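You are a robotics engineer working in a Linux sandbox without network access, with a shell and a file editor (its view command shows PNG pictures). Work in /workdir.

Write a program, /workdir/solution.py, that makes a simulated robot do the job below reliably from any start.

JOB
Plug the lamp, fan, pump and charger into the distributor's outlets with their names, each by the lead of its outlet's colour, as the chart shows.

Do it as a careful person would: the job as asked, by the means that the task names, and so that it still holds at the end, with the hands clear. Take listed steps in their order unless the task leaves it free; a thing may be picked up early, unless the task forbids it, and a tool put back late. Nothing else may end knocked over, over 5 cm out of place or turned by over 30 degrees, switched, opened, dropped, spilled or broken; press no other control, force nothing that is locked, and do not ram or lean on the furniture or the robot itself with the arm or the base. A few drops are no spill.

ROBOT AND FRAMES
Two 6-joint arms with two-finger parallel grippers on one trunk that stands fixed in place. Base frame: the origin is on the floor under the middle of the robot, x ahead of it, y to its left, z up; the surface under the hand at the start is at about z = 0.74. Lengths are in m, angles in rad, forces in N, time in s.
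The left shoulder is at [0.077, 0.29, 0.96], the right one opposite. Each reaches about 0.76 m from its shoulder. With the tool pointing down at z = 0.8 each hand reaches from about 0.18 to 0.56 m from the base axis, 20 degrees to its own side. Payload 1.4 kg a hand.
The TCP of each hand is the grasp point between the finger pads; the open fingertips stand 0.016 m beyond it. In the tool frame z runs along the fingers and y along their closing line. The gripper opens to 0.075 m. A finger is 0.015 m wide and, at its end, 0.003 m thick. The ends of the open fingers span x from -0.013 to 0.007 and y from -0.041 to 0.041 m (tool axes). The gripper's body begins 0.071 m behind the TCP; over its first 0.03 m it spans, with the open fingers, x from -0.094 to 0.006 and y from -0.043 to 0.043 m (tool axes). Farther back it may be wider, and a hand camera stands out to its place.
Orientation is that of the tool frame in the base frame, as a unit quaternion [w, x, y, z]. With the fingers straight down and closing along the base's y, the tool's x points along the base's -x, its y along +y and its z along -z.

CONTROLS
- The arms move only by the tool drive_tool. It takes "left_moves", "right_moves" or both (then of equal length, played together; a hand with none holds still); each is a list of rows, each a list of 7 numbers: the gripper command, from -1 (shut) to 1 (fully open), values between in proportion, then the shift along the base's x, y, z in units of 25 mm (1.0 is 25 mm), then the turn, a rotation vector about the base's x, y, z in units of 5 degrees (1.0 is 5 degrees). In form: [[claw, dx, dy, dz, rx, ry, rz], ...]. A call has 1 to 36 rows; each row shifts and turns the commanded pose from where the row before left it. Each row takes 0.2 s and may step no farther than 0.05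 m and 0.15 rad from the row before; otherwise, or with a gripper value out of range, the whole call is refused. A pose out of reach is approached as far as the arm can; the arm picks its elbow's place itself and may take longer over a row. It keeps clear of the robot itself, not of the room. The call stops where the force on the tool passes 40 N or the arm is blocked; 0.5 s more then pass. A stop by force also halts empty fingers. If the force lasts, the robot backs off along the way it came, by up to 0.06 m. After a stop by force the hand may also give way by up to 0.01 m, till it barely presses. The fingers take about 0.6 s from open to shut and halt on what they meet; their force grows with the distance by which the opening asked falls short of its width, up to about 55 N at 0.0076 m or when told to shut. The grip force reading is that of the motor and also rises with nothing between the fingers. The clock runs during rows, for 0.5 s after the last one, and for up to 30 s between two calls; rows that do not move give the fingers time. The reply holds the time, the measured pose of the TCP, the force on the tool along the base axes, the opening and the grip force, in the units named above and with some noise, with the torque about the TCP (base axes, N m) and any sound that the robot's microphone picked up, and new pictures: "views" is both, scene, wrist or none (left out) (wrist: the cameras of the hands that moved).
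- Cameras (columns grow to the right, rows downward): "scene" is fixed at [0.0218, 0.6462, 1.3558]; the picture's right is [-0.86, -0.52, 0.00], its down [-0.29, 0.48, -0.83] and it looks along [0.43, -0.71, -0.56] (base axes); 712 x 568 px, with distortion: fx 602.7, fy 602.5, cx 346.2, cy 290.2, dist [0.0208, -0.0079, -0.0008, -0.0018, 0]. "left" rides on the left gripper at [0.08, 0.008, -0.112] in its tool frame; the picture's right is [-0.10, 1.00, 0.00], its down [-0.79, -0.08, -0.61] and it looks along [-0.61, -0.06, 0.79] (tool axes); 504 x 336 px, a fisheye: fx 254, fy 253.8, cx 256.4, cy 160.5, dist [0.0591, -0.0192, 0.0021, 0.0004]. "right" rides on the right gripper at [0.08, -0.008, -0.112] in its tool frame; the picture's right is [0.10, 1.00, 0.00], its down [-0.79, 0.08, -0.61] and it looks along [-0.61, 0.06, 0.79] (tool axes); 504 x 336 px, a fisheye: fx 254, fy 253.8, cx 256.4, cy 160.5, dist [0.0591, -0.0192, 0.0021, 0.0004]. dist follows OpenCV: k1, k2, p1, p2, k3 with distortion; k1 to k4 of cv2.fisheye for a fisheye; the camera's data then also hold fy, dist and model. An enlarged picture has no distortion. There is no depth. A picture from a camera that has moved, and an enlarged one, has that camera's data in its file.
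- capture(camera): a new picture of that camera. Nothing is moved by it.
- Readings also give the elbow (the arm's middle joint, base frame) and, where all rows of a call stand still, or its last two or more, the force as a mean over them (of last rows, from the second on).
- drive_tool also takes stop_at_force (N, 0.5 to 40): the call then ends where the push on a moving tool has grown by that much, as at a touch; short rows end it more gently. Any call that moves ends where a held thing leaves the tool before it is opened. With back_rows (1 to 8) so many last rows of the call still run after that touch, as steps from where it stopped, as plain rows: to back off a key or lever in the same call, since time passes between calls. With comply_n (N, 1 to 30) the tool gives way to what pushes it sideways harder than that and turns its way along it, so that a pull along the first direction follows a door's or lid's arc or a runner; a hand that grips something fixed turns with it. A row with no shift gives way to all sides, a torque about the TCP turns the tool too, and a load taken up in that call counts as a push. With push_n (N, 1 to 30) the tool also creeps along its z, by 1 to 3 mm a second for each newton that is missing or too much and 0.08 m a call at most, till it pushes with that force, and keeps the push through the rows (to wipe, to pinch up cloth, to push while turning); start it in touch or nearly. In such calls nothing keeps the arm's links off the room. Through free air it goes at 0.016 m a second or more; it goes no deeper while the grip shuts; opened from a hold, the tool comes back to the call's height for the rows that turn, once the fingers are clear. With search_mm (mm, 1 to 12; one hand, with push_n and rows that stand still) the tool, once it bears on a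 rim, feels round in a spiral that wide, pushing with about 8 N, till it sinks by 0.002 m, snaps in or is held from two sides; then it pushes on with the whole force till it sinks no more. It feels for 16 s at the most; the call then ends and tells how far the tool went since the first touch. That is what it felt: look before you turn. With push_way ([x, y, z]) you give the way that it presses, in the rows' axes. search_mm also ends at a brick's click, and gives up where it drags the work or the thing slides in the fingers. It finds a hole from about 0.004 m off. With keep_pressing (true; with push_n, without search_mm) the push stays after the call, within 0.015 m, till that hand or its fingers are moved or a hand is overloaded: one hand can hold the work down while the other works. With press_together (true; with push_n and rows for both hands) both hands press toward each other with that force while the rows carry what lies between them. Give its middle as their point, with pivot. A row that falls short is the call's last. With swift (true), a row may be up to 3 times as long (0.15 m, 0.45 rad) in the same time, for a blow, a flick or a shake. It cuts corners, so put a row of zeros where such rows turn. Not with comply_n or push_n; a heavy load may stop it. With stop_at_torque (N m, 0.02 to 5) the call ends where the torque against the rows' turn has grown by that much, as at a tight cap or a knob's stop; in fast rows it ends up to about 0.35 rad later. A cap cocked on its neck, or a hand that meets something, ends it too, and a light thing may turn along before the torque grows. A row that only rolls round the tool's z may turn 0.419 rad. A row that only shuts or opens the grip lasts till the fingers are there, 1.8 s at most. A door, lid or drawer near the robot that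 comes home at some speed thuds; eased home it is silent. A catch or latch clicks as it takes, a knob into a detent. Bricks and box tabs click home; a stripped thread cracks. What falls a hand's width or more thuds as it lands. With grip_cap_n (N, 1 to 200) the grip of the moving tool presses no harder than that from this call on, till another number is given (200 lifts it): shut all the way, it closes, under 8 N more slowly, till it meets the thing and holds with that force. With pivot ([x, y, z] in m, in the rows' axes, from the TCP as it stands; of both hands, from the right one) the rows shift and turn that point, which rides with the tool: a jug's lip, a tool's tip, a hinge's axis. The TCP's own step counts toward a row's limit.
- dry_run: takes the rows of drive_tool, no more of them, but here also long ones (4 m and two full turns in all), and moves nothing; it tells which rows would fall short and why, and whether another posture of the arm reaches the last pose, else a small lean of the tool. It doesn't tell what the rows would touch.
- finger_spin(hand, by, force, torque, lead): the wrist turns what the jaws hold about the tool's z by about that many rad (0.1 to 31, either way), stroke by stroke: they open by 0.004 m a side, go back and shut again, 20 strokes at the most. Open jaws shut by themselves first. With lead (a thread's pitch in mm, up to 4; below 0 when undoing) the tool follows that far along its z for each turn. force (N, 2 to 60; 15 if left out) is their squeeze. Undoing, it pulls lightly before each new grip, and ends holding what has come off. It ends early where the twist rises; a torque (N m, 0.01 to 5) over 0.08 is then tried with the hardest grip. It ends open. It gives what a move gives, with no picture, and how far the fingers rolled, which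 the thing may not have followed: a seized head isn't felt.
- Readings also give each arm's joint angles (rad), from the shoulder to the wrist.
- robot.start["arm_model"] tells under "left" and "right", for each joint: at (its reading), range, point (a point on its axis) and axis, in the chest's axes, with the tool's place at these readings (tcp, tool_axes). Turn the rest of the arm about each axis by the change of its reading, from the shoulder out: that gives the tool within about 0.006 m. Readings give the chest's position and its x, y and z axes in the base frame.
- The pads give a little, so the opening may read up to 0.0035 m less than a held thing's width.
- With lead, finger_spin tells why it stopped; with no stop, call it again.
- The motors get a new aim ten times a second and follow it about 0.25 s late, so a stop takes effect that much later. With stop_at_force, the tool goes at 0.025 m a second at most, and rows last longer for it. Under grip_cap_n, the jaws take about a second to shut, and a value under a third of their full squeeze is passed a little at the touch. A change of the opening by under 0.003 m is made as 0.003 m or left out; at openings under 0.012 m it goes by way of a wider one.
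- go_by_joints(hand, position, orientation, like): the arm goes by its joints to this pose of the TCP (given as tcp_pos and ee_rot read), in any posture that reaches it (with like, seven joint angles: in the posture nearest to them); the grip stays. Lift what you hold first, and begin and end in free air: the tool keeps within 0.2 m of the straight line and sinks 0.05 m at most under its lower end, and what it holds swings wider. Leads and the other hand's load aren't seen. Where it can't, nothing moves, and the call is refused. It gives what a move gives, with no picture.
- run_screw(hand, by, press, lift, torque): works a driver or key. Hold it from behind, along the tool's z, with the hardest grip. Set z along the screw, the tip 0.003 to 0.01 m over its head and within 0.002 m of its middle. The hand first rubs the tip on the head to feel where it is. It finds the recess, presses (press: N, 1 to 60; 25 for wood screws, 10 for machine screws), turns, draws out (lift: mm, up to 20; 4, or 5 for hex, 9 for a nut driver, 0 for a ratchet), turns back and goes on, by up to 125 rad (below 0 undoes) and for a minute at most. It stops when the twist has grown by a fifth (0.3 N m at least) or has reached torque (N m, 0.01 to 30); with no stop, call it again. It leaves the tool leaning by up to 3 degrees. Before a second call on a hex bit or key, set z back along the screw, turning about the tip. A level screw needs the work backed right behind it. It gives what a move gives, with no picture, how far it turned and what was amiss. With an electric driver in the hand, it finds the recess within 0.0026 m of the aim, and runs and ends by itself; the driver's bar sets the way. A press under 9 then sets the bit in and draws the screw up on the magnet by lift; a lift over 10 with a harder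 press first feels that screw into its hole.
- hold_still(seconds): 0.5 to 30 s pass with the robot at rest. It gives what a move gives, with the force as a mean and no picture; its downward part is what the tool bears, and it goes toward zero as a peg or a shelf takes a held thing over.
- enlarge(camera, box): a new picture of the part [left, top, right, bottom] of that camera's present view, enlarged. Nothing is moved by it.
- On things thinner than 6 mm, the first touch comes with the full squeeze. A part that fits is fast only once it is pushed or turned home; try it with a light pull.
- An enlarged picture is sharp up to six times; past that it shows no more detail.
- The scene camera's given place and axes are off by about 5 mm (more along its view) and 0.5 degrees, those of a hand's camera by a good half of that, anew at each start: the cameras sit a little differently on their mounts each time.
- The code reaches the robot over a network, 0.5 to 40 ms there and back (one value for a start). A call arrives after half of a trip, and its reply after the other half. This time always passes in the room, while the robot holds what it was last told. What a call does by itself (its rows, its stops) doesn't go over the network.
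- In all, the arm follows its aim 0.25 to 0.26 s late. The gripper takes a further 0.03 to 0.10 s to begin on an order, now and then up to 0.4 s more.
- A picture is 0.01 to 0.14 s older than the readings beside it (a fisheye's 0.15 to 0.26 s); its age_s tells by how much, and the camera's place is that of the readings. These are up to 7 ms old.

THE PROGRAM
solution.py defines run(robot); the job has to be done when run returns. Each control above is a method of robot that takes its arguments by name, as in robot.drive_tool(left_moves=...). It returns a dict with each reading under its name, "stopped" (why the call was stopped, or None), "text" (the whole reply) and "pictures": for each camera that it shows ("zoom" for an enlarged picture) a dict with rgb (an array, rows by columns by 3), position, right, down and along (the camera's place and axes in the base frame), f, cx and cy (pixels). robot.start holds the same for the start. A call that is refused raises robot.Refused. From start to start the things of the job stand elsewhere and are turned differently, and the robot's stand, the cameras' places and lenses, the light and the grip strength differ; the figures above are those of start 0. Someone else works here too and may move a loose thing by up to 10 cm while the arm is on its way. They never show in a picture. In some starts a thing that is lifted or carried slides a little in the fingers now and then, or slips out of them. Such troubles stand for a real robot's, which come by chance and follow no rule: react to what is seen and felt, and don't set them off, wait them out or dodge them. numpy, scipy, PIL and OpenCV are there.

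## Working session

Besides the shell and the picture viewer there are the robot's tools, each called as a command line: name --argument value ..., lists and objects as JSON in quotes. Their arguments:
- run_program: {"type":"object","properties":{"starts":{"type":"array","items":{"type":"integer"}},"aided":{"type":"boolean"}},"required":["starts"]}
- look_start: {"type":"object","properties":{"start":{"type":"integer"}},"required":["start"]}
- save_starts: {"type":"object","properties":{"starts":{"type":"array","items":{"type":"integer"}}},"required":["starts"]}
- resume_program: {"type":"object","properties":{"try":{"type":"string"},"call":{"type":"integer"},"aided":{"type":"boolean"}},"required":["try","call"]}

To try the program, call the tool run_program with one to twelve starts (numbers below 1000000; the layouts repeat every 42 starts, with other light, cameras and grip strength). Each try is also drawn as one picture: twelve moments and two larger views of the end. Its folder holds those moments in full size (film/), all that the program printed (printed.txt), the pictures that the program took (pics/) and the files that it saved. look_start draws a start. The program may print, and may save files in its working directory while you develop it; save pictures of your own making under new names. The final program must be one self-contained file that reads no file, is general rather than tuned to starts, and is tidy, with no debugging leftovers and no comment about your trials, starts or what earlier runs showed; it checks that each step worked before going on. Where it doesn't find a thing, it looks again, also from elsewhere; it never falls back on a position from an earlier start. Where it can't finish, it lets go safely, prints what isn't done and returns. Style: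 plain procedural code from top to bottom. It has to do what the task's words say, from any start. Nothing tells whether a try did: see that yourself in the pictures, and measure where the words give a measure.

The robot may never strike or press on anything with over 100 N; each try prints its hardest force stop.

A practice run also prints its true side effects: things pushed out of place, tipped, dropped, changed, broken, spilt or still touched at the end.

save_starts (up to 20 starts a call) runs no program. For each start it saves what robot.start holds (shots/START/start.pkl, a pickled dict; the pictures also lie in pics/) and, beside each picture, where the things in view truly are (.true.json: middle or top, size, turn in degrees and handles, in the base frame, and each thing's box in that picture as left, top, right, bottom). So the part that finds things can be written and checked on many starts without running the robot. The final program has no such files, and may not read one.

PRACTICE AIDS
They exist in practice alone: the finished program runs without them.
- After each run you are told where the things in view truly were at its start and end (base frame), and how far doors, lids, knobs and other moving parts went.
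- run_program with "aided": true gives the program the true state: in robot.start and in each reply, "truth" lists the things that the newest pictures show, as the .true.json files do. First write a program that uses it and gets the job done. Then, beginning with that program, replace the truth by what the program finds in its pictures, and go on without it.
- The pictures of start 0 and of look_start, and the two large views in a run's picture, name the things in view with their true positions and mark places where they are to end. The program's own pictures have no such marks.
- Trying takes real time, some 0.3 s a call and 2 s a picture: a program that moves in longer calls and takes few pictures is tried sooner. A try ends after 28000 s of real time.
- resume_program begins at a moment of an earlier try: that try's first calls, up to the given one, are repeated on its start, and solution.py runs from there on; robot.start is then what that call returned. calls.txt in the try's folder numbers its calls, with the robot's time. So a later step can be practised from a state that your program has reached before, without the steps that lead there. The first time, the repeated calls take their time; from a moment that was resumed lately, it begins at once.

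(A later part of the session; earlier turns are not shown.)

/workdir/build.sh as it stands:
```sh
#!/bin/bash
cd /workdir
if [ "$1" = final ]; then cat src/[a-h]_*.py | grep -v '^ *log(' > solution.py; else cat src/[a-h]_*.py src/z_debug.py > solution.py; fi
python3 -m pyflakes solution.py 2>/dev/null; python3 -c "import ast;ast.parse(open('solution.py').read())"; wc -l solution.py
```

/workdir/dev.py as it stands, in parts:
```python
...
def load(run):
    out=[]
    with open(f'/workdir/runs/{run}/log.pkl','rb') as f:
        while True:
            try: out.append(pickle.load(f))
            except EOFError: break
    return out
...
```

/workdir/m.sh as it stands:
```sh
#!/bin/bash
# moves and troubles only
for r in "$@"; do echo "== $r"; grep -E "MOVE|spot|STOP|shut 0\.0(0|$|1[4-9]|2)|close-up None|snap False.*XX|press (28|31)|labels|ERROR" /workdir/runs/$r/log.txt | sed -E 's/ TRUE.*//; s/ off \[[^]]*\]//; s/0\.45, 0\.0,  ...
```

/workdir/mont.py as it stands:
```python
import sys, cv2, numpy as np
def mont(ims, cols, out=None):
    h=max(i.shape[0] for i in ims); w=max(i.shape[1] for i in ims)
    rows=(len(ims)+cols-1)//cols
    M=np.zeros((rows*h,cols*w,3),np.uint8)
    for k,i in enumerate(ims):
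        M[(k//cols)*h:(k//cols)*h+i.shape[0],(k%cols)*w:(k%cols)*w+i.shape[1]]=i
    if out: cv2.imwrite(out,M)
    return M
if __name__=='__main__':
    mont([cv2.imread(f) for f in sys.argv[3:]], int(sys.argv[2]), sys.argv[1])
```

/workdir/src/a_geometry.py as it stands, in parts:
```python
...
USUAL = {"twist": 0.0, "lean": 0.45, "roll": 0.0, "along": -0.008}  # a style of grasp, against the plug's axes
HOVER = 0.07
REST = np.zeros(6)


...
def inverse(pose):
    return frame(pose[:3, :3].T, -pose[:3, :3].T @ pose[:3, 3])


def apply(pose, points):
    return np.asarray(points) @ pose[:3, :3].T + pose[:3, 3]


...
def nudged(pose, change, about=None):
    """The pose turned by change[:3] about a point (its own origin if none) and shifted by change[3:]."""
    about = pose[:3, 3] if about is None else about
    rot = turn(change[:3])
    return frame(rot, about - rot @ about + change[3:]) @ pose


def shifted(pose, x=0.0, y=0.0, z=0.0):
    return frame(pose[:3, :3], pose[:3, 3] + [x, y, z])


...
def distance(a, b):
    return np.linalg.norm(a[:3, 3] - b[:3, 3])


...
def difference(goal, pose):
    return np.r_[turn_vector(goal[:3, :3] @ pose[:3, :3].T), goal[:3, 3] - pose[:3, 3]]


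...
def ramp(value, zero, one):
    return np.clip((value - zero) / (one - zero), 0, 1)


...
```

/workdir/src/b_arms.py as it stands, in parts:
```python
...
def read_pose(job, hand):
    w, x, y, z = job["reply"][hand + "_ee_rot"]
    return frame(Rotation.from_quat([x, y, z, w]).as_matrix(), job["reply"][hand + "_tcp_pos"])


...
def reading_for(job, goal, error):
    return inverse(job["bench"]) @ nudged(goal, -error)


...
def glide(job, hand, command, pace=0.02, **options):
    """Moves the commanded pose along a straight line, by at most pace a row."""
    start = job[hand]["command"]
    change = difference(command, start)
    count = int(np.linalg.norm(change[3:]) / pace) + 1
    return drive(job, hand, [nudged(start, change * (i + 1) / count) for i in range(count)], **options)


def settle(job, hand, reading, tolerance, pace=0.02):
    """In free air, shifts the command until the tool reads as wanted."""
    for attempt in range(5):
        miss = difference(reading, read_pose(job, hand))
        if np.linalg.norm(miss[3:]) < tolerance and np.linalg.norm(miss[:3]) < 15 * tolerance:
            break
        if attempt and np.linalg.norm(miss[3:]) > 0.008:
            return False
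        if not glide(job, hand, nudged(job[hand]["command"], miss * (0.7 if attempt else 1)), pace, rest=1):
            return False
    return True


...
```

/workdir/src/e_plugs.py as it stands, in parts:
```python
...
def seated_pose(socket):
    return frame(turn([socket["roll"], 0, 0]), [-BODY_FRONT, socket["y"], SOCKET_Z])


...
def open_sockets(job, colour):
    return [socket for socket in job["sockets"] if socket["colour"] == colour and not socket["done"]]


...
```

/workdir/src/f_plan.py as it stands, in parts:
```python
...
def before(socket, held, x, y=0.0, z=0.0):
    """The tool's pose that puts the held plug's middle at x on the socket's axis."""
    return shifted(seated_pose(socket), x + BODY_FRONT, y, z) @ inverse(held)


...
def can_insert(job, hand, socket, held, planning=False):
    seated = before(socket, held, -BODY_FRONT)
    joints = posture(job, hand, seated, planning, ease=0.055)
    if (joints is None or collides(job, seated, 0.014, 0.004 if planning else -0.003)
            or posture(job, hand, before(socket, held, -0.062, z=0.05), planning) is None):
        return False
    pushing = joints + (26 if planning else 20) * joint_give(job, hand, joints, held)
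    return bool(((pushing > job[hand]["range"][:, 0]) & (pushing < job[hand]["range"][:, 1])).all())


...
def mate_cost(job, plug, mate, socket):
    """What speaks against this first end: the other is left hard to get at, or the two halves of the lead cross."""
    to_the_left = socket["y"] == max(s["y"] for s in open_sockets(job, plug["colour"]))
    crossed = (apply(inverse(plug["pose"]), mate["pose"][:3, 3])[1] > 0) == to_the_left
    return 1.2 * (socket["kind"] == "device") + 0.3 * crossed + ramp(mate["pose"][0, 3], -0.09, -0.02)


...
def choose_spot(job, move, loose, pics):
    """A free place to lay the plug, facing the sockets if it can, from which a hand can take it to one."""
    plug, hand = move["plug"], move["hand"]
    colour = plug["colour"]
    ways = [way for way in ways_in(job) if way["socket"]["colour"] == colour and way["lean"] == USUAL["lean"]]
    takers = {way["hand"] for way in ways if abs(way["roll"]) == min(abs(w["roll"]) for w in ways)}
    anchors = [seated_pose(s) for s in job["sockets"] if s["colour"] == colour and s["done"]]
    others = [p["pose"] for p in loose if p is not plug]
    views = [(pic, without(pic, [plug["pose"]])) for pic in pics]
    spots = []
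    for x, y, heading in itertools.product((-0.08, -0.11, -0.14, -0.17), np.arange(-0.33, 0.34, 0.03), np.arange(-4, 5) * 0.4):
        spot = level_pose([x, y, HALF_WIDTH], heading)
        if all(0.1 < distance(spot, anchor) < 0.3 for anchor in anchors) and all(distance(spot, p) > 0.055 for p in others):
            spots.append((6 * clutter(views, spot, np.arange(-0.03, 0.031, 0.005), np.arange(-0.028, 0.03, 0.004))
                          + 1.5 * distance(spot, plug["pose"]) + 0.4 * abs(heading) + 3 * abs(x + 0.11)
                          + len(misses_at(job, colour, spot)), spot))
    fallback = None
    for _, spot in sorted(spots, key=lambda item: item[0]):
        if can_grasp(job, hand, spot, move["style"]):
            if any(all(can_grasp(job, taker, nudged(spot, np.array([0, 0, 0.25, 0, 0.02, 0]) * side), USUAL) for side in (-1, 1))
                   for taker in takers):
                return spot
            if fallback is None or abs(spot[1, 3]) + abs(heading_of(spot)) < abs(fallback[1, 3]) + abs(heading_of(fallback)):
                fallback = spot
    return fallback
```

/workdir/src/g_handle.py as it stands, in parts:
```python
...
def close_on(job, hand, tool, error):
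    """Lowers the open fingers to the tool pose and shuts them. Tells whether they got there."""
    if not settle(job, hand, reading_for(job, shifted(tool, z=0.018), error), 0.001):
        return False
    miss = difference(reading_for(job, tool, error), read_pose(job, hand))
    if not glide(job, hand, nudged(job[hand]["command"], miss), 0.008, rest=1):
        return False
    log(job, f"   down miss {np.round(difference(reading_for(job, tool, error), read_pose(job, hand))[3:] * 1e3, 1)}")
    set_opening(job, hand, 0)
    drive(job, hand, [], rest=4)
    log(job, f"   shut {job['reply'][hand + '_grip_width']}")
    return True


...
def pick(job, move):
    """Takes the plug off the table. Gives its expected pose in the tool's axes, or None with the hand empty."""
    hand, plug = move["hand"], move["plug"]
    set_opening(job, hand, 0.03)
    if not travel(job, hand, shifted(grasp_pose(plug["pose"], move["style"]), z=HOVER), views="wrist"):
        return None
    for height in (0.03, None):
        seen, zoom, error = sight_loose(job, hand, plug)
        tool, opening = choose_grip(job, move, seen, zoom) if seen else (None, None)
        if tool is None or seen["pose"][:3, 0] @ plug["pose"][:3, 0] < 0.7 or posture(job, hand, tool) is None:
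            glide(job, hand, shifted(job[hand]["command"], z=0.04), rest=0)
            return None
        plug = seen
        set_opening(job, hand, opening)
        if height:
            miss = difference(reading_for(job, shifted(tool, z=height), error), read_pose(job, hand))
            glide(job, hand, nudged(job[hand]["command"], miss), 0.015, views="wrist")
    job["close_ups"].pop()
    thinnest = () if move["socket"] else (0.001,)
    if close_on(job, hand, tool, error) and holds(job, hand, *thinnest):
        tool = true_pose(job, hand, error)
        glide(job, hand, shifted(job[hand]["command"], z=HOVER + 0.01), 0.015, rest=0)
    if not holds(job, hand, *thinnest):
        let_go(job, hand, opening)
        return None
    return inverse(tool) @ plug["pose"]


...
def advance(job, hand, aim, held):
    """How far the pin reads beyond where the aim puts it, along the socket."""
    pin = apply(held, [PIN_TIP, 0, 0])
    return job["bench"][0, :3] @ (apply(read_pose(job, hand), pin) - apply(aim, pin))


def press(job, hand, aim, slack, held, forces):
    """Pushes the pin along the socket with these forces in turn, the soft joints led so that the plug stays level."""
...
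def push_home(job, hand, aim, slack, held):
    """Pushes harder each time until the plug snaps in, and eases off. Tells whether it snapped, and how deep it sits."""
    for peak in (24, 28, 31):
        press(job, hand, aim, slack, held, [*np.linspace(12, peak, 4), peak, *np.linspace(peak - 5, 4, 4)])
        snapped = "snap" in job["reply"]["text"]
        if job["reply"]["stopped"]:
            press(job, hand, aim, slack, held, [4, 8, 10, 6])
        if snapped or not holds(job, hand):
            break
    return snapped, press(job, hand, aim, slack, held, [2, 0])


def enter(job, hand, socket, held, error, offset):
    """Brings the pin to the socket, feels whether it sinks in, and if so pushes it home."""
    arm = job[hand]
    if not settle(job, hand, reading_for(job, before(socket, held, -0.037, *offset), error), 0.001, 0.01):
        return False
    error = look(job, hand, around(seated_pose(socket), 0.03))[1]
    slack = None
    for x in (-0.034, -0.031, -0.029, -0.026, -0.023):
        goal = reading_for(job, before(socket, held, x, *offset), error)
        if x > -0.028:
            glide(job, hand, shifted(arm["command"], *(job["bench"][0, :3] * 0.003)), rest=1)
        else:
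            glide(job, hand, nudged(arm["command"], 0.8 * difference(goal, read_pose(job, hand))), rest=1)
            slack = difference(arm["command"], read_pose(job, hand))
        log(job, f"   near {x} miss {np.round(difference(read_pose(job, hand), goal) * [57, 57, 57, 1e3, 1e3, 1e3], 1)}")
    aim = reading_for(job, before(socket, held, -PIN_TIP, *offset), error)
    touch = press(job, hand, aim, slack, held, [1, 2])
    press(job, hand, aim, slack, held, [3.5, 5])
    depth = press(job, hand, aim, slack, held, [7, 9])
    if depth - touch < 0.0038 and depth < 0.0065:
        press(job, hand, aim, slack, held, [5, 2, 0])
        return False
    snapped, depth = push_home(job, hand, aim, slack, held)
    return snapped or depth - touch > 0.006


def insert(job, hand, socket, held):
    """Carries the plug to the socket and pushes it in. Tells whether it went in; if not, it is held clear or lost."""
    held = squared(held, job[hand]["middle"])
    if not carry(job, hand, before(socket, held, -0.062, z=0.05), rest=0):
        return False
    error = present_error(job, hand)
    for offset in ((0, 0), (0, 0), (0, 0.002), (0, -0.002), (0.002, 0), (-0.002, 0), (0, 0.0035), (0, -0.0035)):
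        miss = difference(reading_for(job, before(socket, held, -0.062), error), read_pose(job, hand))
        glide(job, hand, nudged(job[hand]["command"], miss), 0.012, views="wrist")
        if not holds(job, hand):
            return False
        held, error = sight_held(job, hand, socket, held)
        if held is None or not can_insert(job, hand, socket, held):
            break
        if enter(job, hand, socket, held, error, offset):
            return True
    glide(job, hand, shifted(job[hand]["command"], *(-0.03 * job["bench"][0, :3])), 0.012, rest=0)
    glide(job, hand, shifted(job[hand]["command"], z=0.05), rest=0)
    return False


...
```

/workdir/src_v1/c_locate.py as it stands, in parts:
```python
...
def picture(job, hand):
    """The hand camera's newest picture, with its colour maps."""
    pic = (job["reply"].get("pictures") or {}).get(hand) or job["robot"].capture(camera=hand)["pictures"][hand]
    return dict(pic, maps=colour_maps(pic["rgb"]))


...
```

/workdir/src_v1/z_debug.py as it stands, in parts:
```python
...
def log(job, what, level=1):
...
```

View /workdir/runs/016_start2/film.png

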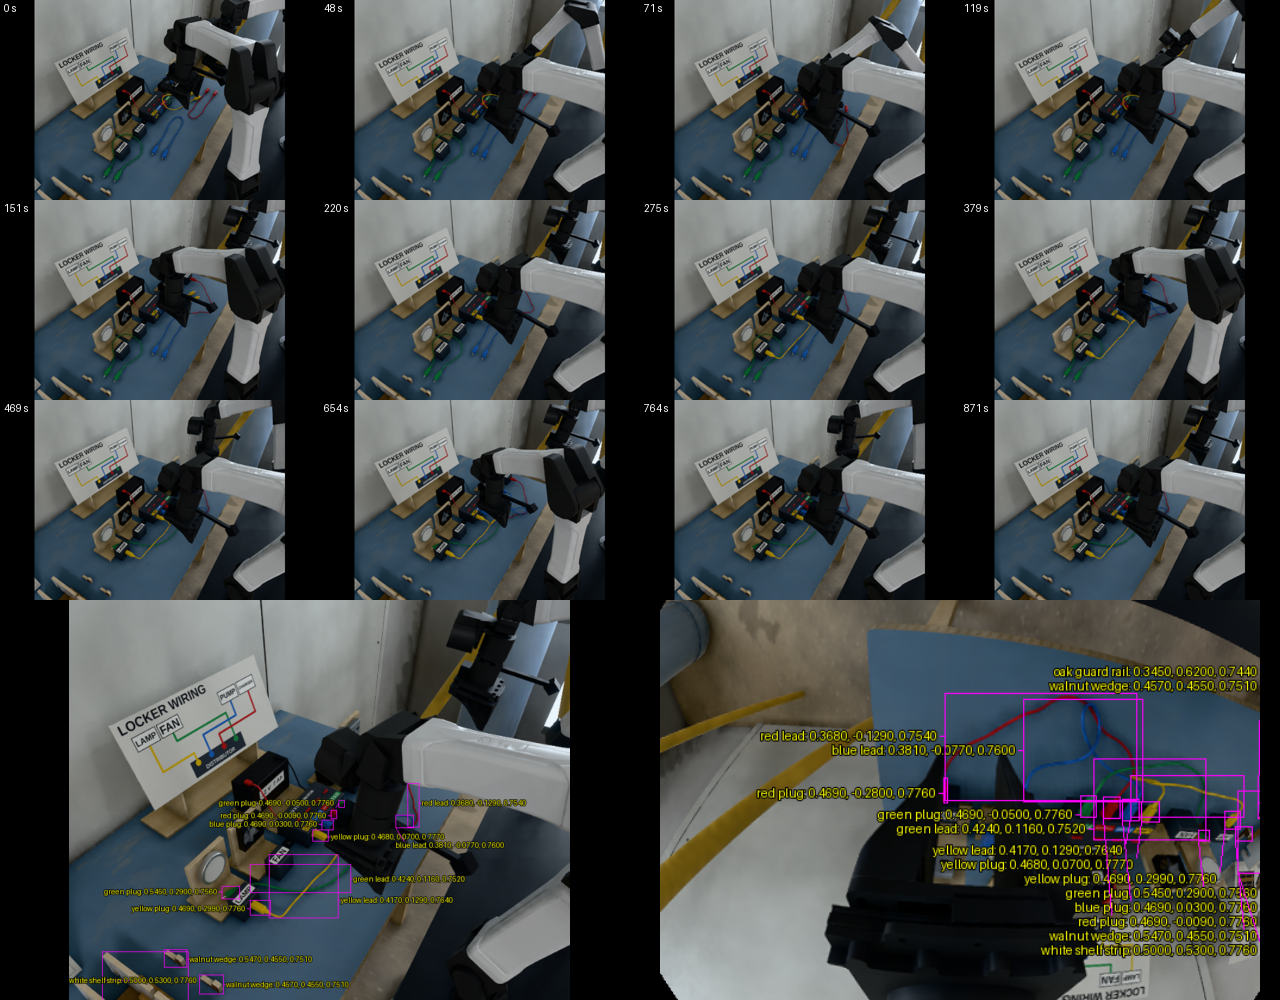

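```bash
cd /workdir && rm -f v/*.png && cat > t20.py <<'E'
import sys,pickle,numpy as np,cv2
from mont import mont
ims=[]
for s in sys.argv[1:]:
    st=pickle.load(open(f'shots/{s}/start.pkl','rb')); p=st['pictures']['scene']
    im=p['rgb'][...,::-1].astype(float); im=np.clip(im*110/im.mean(),0,255).astype(np.uint8)
    im=cv2.resize(im[200:568,0:520],None,fx=1.25,fy=1.25,interpolation=cv2.INTER_CUBIC)
    cv2.putText(im,s,(5,25),0,0.9,(255,0,255),2); ims.append(im)
mont(ims,2,'v/a.png')
E
python3 t20.py 2 21 26 39 10 22
```

```text
(no output)
```

View /workdir/v/a.png

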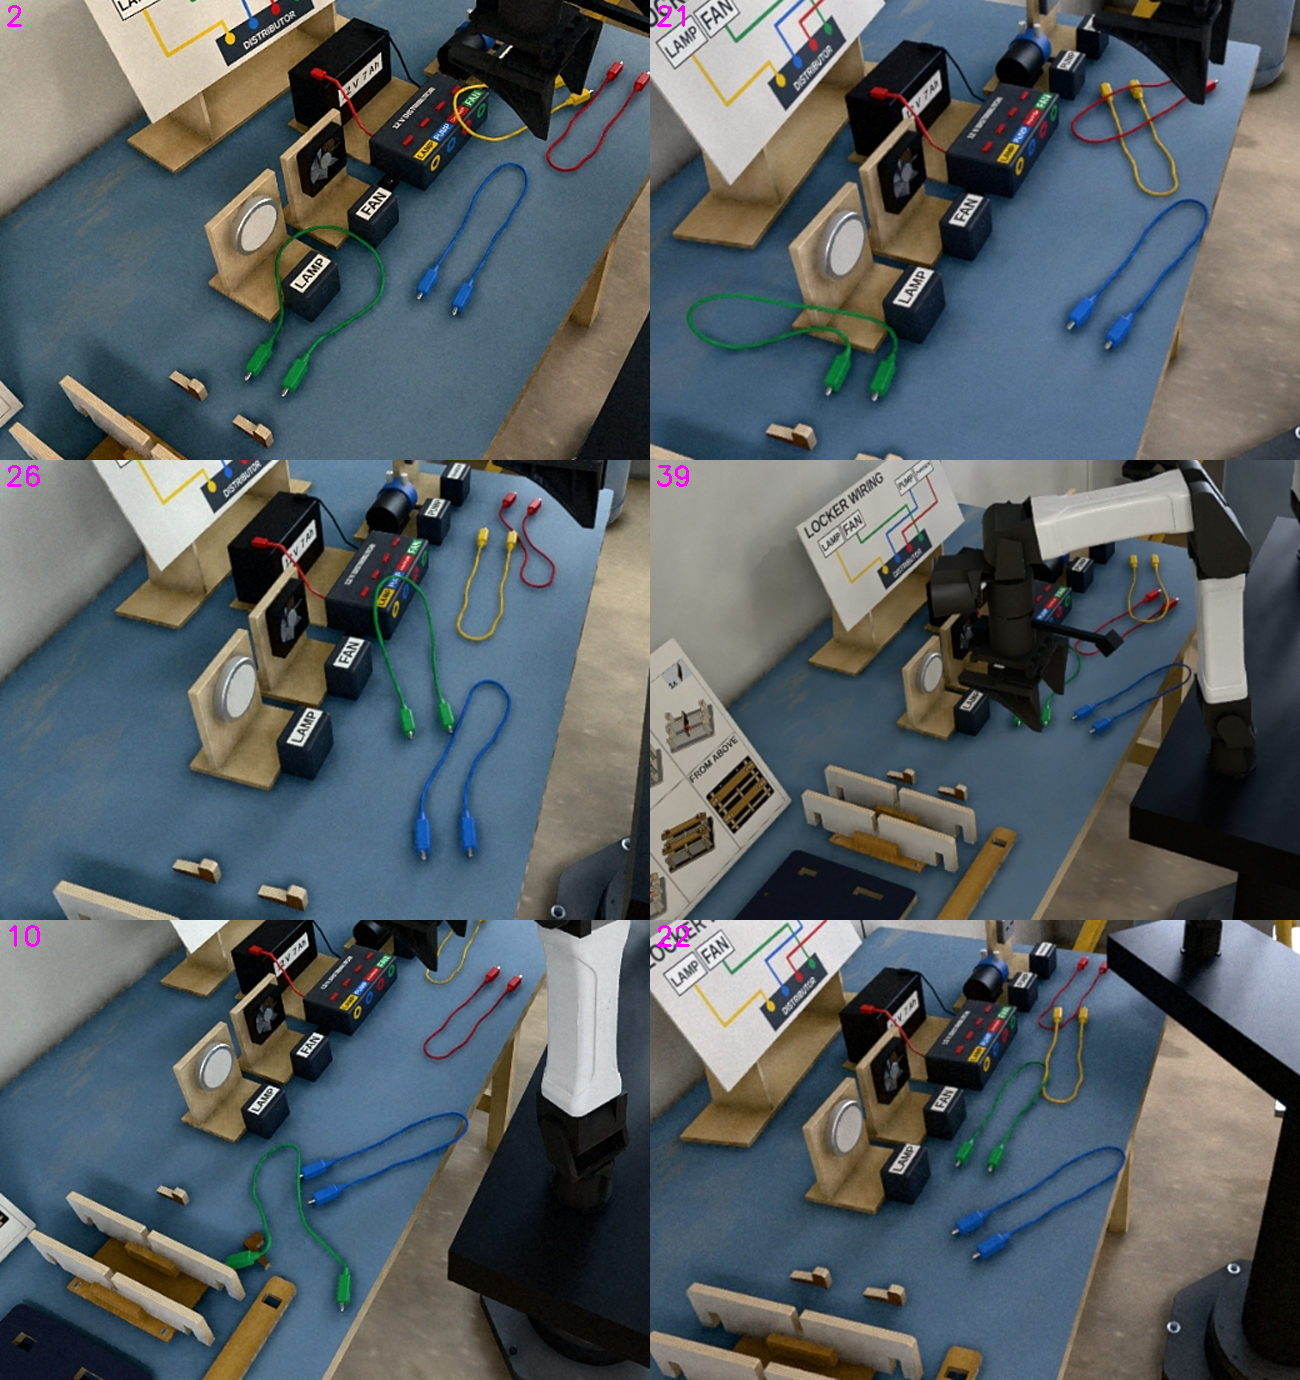

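```bash
cd /workdir && cat > t21.py <<'E'
import sys,re
for run in sys.argv[1:]:
    L=open(f'runs/{run}/log.txt').read().split('\n'); row=None; print('==',run)
    for l in L:
        if 'MOVE' in l: mv=' '.join(l.split()[2:4])+' '+l.split('->')[1].split()[0]
        if ' held ' in l:
            if row: print(row)
            row=l.split()[0]+' '+mv+' sh'+re.search(r'share (\S+)',l)[1]+' ch'+re.sub(' +',' ',re.search(r'change \[([^]]*)\]',l)[1])+' |'
        m=re.search(r'press (\S+)->(\S+) depth (\S+) off \[([^]]*)\].*snap (\S+)',l)
        if m and row:
            o=m[4].split()
            row+=f" {float(m[1]):.0f}:{m[3]}"+(f"(y{o[4]} z{o[5]})" if m[1]=='9' else '')+('*' if m[5]=='True' else '')
        if 'STOP' in l and row: row+=' STOP'
    if row: print(row)
E
python3 t21.py 016_start1 016_start13 016_start2 016_start24 | cut -c1-230
```

```text
== 016_start1
61.1 left blue 0.02 sh0.83 ch 0.2 -2.8 0.1 -0.3 1.4 1.3 | 2:1.8 5:4.3 9:7.9(y1.2 z-0.) 24:11.3* 2:9.9
121.4 right blue -0.17 sh0.77 ch 0. -0.2 -0. 1.3 -0.2 0.1 | 2:3.9 5:6.3 9:7.9(y-1.2 z0.9) 24:13.6* 2:12.3
178.1 right yellow 0.06 sh0.75 ch 0.7 -10.6 0.9 9.2 0. -4.6 | 2:12.0 5:14.4 9:16.1(y-2.9 z2.2) 24:13.7 28:14.1 31:13.9 2:12.3
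206.4 right yellow 0.06 sh0.76 ch-0.2 5.2 -0.1 -7. 0.2 5.3 | 2:5.7 5:8.0 9:11.2(y-3.6 z0.) 24:15.4* 2:13.9
303.7 left yellow 0.29 sh0.86 ch-0.4 2.7 -0.3 -0.3 0.5 2.  | 2:2.6 5:4.9 9:7.7(y-1. z0.5) 24:11.8* 2:10.9
360.3 right red -0.02 sh0.71 ch-0.1 -2.2 0. -0.7 0.1 -0.7 | 2:4.0 5:6.4 9:8.8(y-1.8 z0.6) 24:13.7* 2:12.2
416.6 right red -0.29 sh0.77 ch-0.7 -0.1 -0.4 -2.1 -0.4 0.3 | 2:1.0 5:3.2 9:5.1(y-0.3 z1.9) 24:10.8* 2:9.6
471.4 left green -0.06 sh0.93 ch 0. -0. 0.1 0.6 -0.9 0.5 | 2:3.2 5:5.3 9:8.9(y1.2 z0.4) 24:12.2* 2:10.5
526.2 left green 0.17 sh0.97 ch 0.5 -2. 0.5 -3.1 0. 1.6 | 2:2.9 5:4.5 9:6.9(y0.8 z0.1) 24:12.1* 2:10.4
== 016_start13
59.1 right blue 0.02 sh0.64 ch-0.2 -2.3 0.1 -0. -1.3 -0.5 | 2:4.8 5:6.5 9:8.2(y-0.6 z-0.5) 24:13.3* 2:12.0
118.2 right blue -0.17 sh0.78 ch-0.4 -1. -0.2 0.2 -0. -1.  | 2:4.1 5:6.3 9:9.3(y-0.8 z-0.2) 24:13.4* 2:12.1
182.1 right green -0.06 sh0.54 ch 0. -2.3 -0.1 1.8 0.3 -0.9 | 2:4.3 5:6.3 9:9.7(y0.8 z0.3) 24:13.5* 2:12.4
236.0 left green 0.17 sh0.97 ch-0.4 -1.8 0.3 0.4 -0.4 -0.6 | 2:2.9 5:4.8 9:8.2(y1.3 z0.1) 24:12.4* 2:11.4
287.3 right yellow 0.06 sh0.75 ch-0.3 -0.3 0.1 0.2 0.1 0.  | 2:3.4 5:5.4 9:8.4(y1.1 z-0.6) 24:12.5* 2:11.4
342.9 right yellow 0.29 sh0.72 ch-0.3 -1. -0.2 0.3 -0.2 0.3 | 2:6.2 5:8.6 9:11.8(y-1.5 z-0.2) 24:15.7* 2:13.3
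395.6 left red -0.02 sh0.77 ch 0.5 -2.9 -0.1 -1.5 0.2 -1.  | 2:2.4 5:4.7 9:8.7(y3.4 z-0.9) 24:12.6* 2:10.8
491.1 right red -0.29 sh0.76 ch-0.3 1.5 -0.1 -0.4 0.3 -0.2 | 2:3.4 5:5.8 9:8.6(y1.1 z0.9) 24:12.4* 2:11.5
== 016_start2
59.7 right red -0.02 sh0.91 ch-0.2 -0.2 -0.3 -1.7 3.4 0.3 | 2:2.8 5:5.7 9:8.4(y-0.3 z-0.8) 24:12.5* 2:11.2
121.4 right red -0.29 sh0.90 ch 0.4 -3. 0.2 0. -0.1 -0.2 | 2:3.5 5:5.4 9:9.6(y-1.3 z-0.3) 24:13.3* 2:12.0
185.8 left yellow 0.06 sh0.82 ch-1. -1.3 -0.4 -1.9 0.8 1.3 | 2:3.5 5:5.6 9:8.5(y1.5 z1.3) 24:12.9* 2:11.9
241.8 left yellow 0.29 sh0.76 ch-0.5 -0.7 -0.2 0.7 -0. 2.5 | 2:3.2 5:4.9 9:8.0(y0.1 z0.7) 24:12.7* 2:11.8
295.9 left blue 0.02 sh0.66 ch 0.5 -3.2 -0. 0.6 0.1 2.1 | 2:3.7 5:6.1 9:9.2(y1.2 z0.3) 24:13.4* 2:12.4
350.9 right blue -0.17 sh0.74 ch 0.3 -4.2 0. 0.1 0. -0.4 | 2:1.4 5:4.0 9:7.0(y-0.7 z0.7) 24:10.4* 2:9.1
406.9 left green -0.06 sh0.73 ch-0.2 -4. -0.1 -1.5 -0.1 0.8 | 2:4.1 5:6.3 9:9.4(y1.2 z-0.4) 24:13.2* 2:12.2
== 016_start24
66.2 left green -0.06 sh0.83 ch 0.3 0.6 -0.1 0.8 -0.2 -0.5 | 2:4.2 5:6.4 9:9.2(y2.1 z-0.4) 24:13.4* 2:12.2
125.8 left green 0.17 sh0.76 ch-0. -1.9 -0.3 -0. -0. -0.2 | 2:4.6 5:6.9 9:10.5(y0.4 z0.1) 24:13.6* 2:12.4
180.9 right red -0.02 sh0.87 ch-0.1 0.5 -0.3 -0.9 -1. 0.3 | 2:2.7 5:4.4 9:8.7(y-0.8 z-0.4) 24:12.7* 2:11.0
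237.3 right red -0.29 sh0.90 ch 0.1 -3.1 -0. -0.3 0.3 -0.1 | 2:3.4 5:5.6 9:9.2(y-0. z-0.1) 24:12.9* 2:11.6
290.1 left blue 0.02 sh0.75 ch 0.1 -0.7 0.1 0.8 0. -1.4 | 2:4.6 5:7.7 9:11.0(y1.5 z-0.2) 24:14.8* 2:13.5
343.7 right blue -0.17 sh0.86 ch 0.6 2.5 0.3 -2.1 -0.1 0.4 | 2:2.5 5:4.4 9:6.6(y-0.7 z0.6) 24:7.7 STOP 28:9.9* 10:12.5 2:10.8
403.0 right yellow 0.06 sh0.75 ch-0.2 -2.6 0. -1.8 0. 1.1 | 2:3.4 5:4.7 9:6.1(y-3.8 z-3.3) 5:2.3
417.8 right yellow 0.06 sh0.79 ch 0. 3.5 0.1 -0.9 -0.4 0.6 | 2:3.1 5:5.6 9:8.9(y-2.5 z0.9) 24:12.1* 2:10.5
615.0 left yellow 0.29 sh0.79 ch 0.4 -0.6 0.2 -0.9 0.5 3.3 | 2:7.9 5:9.0 9:9.9(y-0.3 z4.4) 24:8.6 STOP 28:-11.4 10:9.9 STOP 31:-14.8 10:9.8 2:10.5
639.6 left yellow 0.29 sh0.83 ch 0.2 1.3 -0.1 -1.5 -0.6 1.4 | 2:6.8 5:9.0 9:11.8(y-0.9 z-0.4) 24:16.6* 2:15.1
```

```bash
cd /workdir && awk '$1>430 && $1<612' runs/016_start24/log.txt | grep -v "score\|locate" | cut -c1-190; grep -h STOP runs/016*/log.txt | cut -c1-260
```

```text
 430.8    press 5->5 depth 5.6 off [-0.1 -0.2 -0.6  5.5 -2.2  0.2] F [-6.9, -2.5, 0.8] snap False
 431.9    press 9->9 depth 8.9 off [-0.3 -0.3 -0.8  8.7 -2.5  0.9] F [-9.7, -1.1, 0.7] snap False
 434.5    press 24.0->4.0 depth 12.1 off [ 0.  -0.4 -0.3 11.9 -2.1  0.4] F [-2.7, -0.3, 0.8] snap True
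 435.6    press 2->0 depth 10.5 off [-0.4  0.5  0.  10.5 -1.2  0.6] F [-2.2, -1.6, 0.8] snap False
 439.4    socket 0.06 (-16.1,58.9,36.1 h3.0 p-0.6) share 0.68 fill 1.00 TRUE [0.518, 0.069, 0.776] yaw -87.0 tilt 90
 447.9 survey y(-0.053,-0.218,-97,0.90,1.00)
 447.9 MOVE right yellow (-52.7,-218.4,6.3 h-97.0 p-1.0) -> None style [0.0, 0.15, 0.0, -0.008] roll None cost -0.33
 456.2    close-up (-53.7,-218.9,6.5 h-97.5 p4.4) fit 0.82 TRUE [0.482, -0.207, 0.747] yaw 172.0 tilt 90
 456.2    grip swept 0.0 opening 0.03 higher 0
 460.3    close-up (-52.9,-219.6,7.4 h-97.6 p0.6) fit 0.90 TRUE [0.482, -0.207, 0.747] yaw 172.0 tilt 90
 460.3    grip swept 0.0 opening 0.03 higher 0
 467.1    down miss [-1.3 -0.9 -4.4]
 468.7    shut 0.013
 470.4    spot (-140.0,-150.0,7.0 h0.0 p0.0)
 487.9 survey y(-0.142,-0.211,-55,0.83,1.00)
 487.9 MOVE left yellow (-142.2,-211.1,7.3 h-55.0 p0.7) -> 0.29 style [0.0, 0.55, 0.0, -0.008] roll 0 cost -2.90
 494.3    close-up (-137.9,-223.1,4.8 h-53.5 p2.3) fit 0.52 TRUE [0.392, -0.2, 0.749] yaw -145.0 tilt 88
 494.3    grip swept 1.5 opening 0.021 higher True
 498.6    close-up (-143.4,-214.4,13.1 h-53.8 p-1.1) fit 0.84 TRUE [0.392, -0.2, 0.749] yaw -145.0 tilt 88
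 498.6    grip swept 0.7 opening 0.021 higher 0
 517.4 survey y(-0.142,-0.212,-53,0.64,0.78)
 517.4 MOVE left yellow (-142.3,-212.1,5.9 h-53.4 p-5.3) -> 0.29 style [0.0, 0.55, 0.0, -0.008] roll 0 cost -0.83
 527.4    close-up (-135.3,-225.4,3.9 h-53.8 p-1.1) fit 0.50 TRUE [0.392, -0.2, 0.749] yaw -145.0 tilt 88
 527.4    grip swept 2.1 opening 0.021 higher True
 531.2    close-up (-142.3,-213.3,13.3 h-53.7 p-1.2) fit 0.84 TRUE [0.392, -0.2, 0.749] yaw -145.0 tilt 88
 531.2    grip swept 1.4 opening 0.021 higher True
 547.6 survey y(-0.143,-0.208,-54,0.88,1.00)
 547.6 MOVE right yellow (-143.0,-207.9,6.6 h-53.7 p-1.3) -> None style [0.0, 0.45, 0.0, -0.008] roll None cost 0.98
 554.2    close-up (-138.9,-216.3,5.7 h-54.0 p-2.7) fit 0.52 TRUE [0.392, -0.2, 0.749] yaw -145.0 tilt 88
 554.2    grip swept 2.5 opening 0.03 higher 0
 558.6    close-up (-138.2,-217.9,6.1 h-54.3 p-2.3) fit 0.53 TRUE [0.392, -0.2, 0.749] yaw -145.0 tilt 88
 558.6    grip swept 2.3 opening 0.021 higher 0
 564.0    down miss [-0.5 -0.5 -9. ]
 565.5    shut 0.0133
 567.2    spot (-140.0,-150.0,7.0 h0.0 p0.0)
 584.7 survey y(-0.157,-0.197,-43,0.93,1.00)
 584.7 MOVE left yellow (-157.3,-197.1,6.9 h-43.3 p-0.8) -> 0.29 style [0.0, 0.45, 0.0, -0.008] roll 0 cost 1.01
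 592.2    close-up (-155.5,-202.4,10.2 h-43.0 p0.7) fit 0.93 TRUE [0.378, -0.19, 0.749] yaw -133.0 tilt 89
 592.2    grip swept 1.6 opening 0.03 higher 0
 597.0    close-up (-151.9,-207.2,9.0 h-43.1 p-1.0) fit 0.56 TRUE [0.378, -0.19, 0.749] yaw -133.0 tilt 89
 597.0    grip swept 2.0 opening 0.03 higher 0
 606.0    down miss [ 0.1  0.8 -4.4]
 607.6    shut 0.0133
 363.3    STOP right: stopped in row 10 (right hand): the arm was blocked; the commanded pose is now the measured one
 631.4    STOP left: stopped in row 9 (left hand): the arm was blocked; the commanded pose is now the measured one
 635.0    STOP left: stopped in row 7 (left hand): the force on the tool passed its limit at 44 N (the readings are from after the stop); the commanded pose is now the measured one
```

```bash
cd /workdir && grep -h "down miss" runs/016*/log.txt | sed -E 's/.*\[//; s/\]//; s/ +/ /g' | tr '\n' '|'; echo; awk '{t=$2+0} 1' runs/016_start24/calls.txt | grep -E " (49[4-9]|50[0-9])\.[0-9]" | cut -c1-330 | head -20
```

```text
-0.8 -0.8 -2.9|-0.8 -2.7 -4.9|-0.5 -0. -0.2|-1.7 -0.3 -2.5| 0.7 -0.1 -5. |-0.5 -1.8 -0.9|-1.4 -1.1 -3. |-3.1 -0.3 -3.7|-0.4 -0.6 -4.5|-0.3 -0.5 -1.7| 1. 0.2 -2.2|-1.7 -0.2 -3. |-1.2 0.7 -1.7|-1.3 0. -2.9|-1.4 0.2 -3.2| 0.2 0.8 -8.7|-1.1 0.4 -2.3|-0.9 -0.8 -1.2|-2.1 -0.7 -4.4|-2.2 -1.5 -3.1|-1.6 1. -7.8|-0.8 1.5 -3.6|0. 0.9 0.1|-0.7 -0.9 -2. | 0.6 0.1 -1.1|-4.2 0.9 -6.3|-0.3 0.3 -2.2| 0. 0.2 -4.4|-1.6 -0. -3.4|-1.8 1. -2.4|-0.4 -1.5 -4.2|-1.4 0.3 -4.3|-1.3 -0.9 -4.4|-0.5 -0.5 -9. | 0.1 0.8 -4.4|
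293 494.3 s drive_tool
294 494.8 s enlarge
295 498.6 s drive_tool
296 499.4 s enlarge
297 502.9 s drive_tool
298 504.0 s drive_tool
299 505.1 s drive_tool
300 506.7 s drive_tool
```

```bash
cd /workdir && cp -r src src_v2 && python3 - <<'E'
import re
def sub(f,a,b,n=1):
    s=open(f).read(); assert s.count(a)>=1,(f,a); open(f,'w').write(s.replace(a,b) if n==0 else s.replace(a,b,n))
sub('src/a_geometry.py','HOVER = 0.07\n','HOVER = 0.07\nSTAND_OFF = -0.08  # where a held plug is looked at, clear of the ring of its own colour\n')
sub('src/b_arms.py','''    for attempt in range(5):
        miss = difference(reading, read_pose(job, hand))
        if np.linalg.norm(miss[3:]) < tolerance and np.linalg.norm(miss[:3]) < 15 * tolerance:
            break
        if attempt and np.linalg.norm(miss[3:]) > 0.008:
            return False
''','''    for attempt, most in enumerate((np.inf, 0.025, 0.012, 0.008, 0.008)):
        miss = difference(reading, read_pose(job, hand))
        if np.linalg.norm(miss[3:]) < tolerance and np.linalg.norm(miss[:3]) < 15 * tolerance:
            break
        if np.linalg.norm(miss[3:]) > most:
            log(job, f"   SETTLE failed {attempt} {np.round(miss[3:] * 1e3, 1)}")
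            return False
''')
sub('src/f_plan.py','before(socket, held, -0.062, z=0.05)','before(socket, held, STAND_OFF, z=0.05)')
sub('src/f_plan.py','''    """What speaks against this first end: the other is left hard to get at, or the two halves of the lead cross."""
    to_the_left = socket["y"] == max(s["y"] for s in open_sockets(job, plug["colour"]))
    crossed = (apply(inverse(plug["pose"]), mate["pose"][:3, 3])[1] > 0) == to_the_left
    return 1.2 * (socket["kind"] == "device") + 0.3 * crossed + ramp(mate["pose"][0, 3], -0.09, -0.02)
''','''    """What speaks against this first end: the other is left hard to get at or towed in among the boxes, or the lead twists."""
    to_the_left = socket["y"] == max(s["y"] for s in open_sockets(job, plug["colour"]))
    crossed = (apply(inverse(plug["pose"]), mate["pose"][:3, 3])[1] > 0) == to_the_left
    depth = mate["pose"][0, 3]
    towed = ramp(distance(mate["pose"], seated_pose(socket)), 0.25, 0.35) * ramp(depth, -0.04, -0.01)
    return 1.2 * (socket["kind"] == "device") + 0.3 * crossed + 2 * ramp(depth, -0.09, 0.05) + 3 * towed
''')
sub('src/f_plan.py','''                          + 1.5 * distance(spot, plug["pose"]) + 0.4 * abs(heading) + 3 * abs(x + 0.11)
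''','''                          + 3 * min((abs(y - way["socket"]["y"]) for way in ways), default=0) + 0.5 * distance(spot, plug["pose"])
                          + 0.4 * abs(heading) + 3 * abs(x + 0.11)
''')
sub('src/g_handle.py','''    miss = difference(reading_for(job, tool, error), read_pose(job, hand))
    if not glide(job, hand, nudged(job[hand]["command"], miss), 0.008, rest=1):
        return False
    log(''','''    for share in (1, 0.8):
        miss = difference(reading_for(job, tool, error), read_pose(job, hand))
        if np.linalg.norm(miss[3:]) > 0.0035 and not glide(job, hand, nudged(job[hand]["command"], share * miss), 0.008, rest=1):
            return False
    log(''')
sub('src/g_handle.py','''        glide(job, hand, shifted(job[hand]["command"], z=HOVER + 0.01), 0.015, rest=0)
''','''        over_the_boxes = 0.08 * ramp(plug["pose"][0, 3], -0.05, -0.02)
        glide(job, hand, shifted(job[hand]["command"], z=HOVER + 0.01 + over_the_boxes), 0.015, rest=0)
''')
sub('src/g_handle.py','''        snapped = "snap" in job["reply"]["text"]
        if job["reply"]["stopped"]:
            press(job, hand, aim, slack, held, [4, 8, 10, 6])
''','''        snapped, stopped = "snap" in job["reply"]["text"], job["reply"]["stopped"]
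        if stopped and advance(job, hand, aim, held) < -0.005:
            return False, -np.inf
        if stopped:
            press(job, hand, aim, slack, held, [4, 8, 10, 6])
''')
sub('src/g_handle.py','if depth - touch < 0.0038 and depth < 0.0065:','if depth - touch < 0.0033:')
sub('src/g_handle.py','''before(socket, held, -0.062, z=0.05), rest=0)''','''before(socket, held, STAND_OFF, z=0.05), rest=0)''')
sub('src/g_handle.py','''    for offset in ((0, 0), (0, 0), (0, 0.002), (0, -0.002), (0.002, 0), (-0.002, 0), (0, 0.0035), (0, -0.0035)):
        miss = difference(reading_for(job, before(socket, held, -0.062), error), read_pose(job, hand))
        glide(job, hand, nudged(job[hand]["command"], miss), 0.012, views="wrist")
''','''    for offset in ((0, 0), (0, 0), (0, 0.002), (0, -0.002), (0.002, 0), (-0.002, 0), (0, 0.0035), (0, -0.0035)):
        settle(job, hand, reading_for(job, before(socket, held, STAND_OFF), error), 0.01, 0.012)
''')
sub('src/g_handle.py','''    glide(job, hand, shifted(job[hand]["command"], *(-0.03 * job["bench"][0, :3])), 0.012, rest=0)
    glide(job, hand, shifted(job[hand]["command"], z=0.05), rest=0)
    return False
''','''    glide(job, hand, shifted(job[hand]["command"], *(-0.03 * job["bench"][0, :3])), 0.012, rest=0)
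    glide(job, hand, shifted(job[hand]["command"], z=0.05), rest=0)
    return False
''')
E
sed -i 's/MOVE|spot|STOP|/MOVE|spot|STOP|SETTLE|press 5->0|/' m.sh; cat t19.py; grep -n "def enter" -A8 src/g_handle.py
```

```text
import dev,sys
from dev import *
LAY=pickle.load(open('layouts.pkl','rb'))
L=load('015_start1'); socks=L[20]['sockets']
for s in range(int(sys.argv[1]),42,2):
    b,plugs=LAY[s]; st=pickle.load(open(f'shots/{s}/start.pkl','rb'))
    job=fake_job(s,dict(reply=st,bench=b,sockets=[dict(k,done=False,failures=[],roll=0) for k in socks]))
    t=time.time(); ways=ways_in(job); out=[]
    for n,P in sorted(plugs,key=lambda k:(k[0],k[1][0,3])):
        q=dict(colour=COLOURS.index(n),pose=P); M=[m for m in direct_moves(job,q,None,ways) if m['socket']['kind']=='outlet']
        m=min(M,key=lambda m:m['cost'],default=None)
        if m: out.append(f"{n[0]}:{m['hand'][0]}{m['cost']:.1f}")
        else:
            R=relay_moves(job,q,[]); out.append(f"{n[0]}:REL{len(R)}")
    print(s,' '.join(out),round(time.time()-t,1))
163:def enter(job, hand, socket, held, error, offset):
164-    """Brings the pin to the socket, feels whether it sinks in, and if so pushes it home."""
165-    arm = job[hand]
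166-    if not settle(job, hand, reading_for(job, before(socket, held, -0.037, *offset), error), 0.001, 0.01):
167-        return False
168-    error = look(job, hand, around(seated_pose(socket), 0.03))[1]
169-    slack = None
170-    for x in (-0.034, -0.031, -0.029, -0.026, -0.023):
171-        goal = reading_for(job, before(socket, held, x, *offset), error)
```

```bash
cd /workdir && python3 - <<'E'
def sub(f,a,b):
    s=open(f).read(); assert s.count(a)==1,(f,a); open(f,'w').write(s.replace(a,b))
sub('src/c_locate.py','''    pic = (job["reply"].get("pictures") or {}).get(hand) or job["robot"].capture(camera=hand)["pictures"][hand]
''','''    if hand not in (job["reply"].get("pictures") or {}):
        job["reply"] = {**job["reply"], **job["robot"].capture(camera=hand)}
    pic = job["reply"]["pictures"][hand]
''')
E
./build.sh
```

```text
1401 solution.py
```

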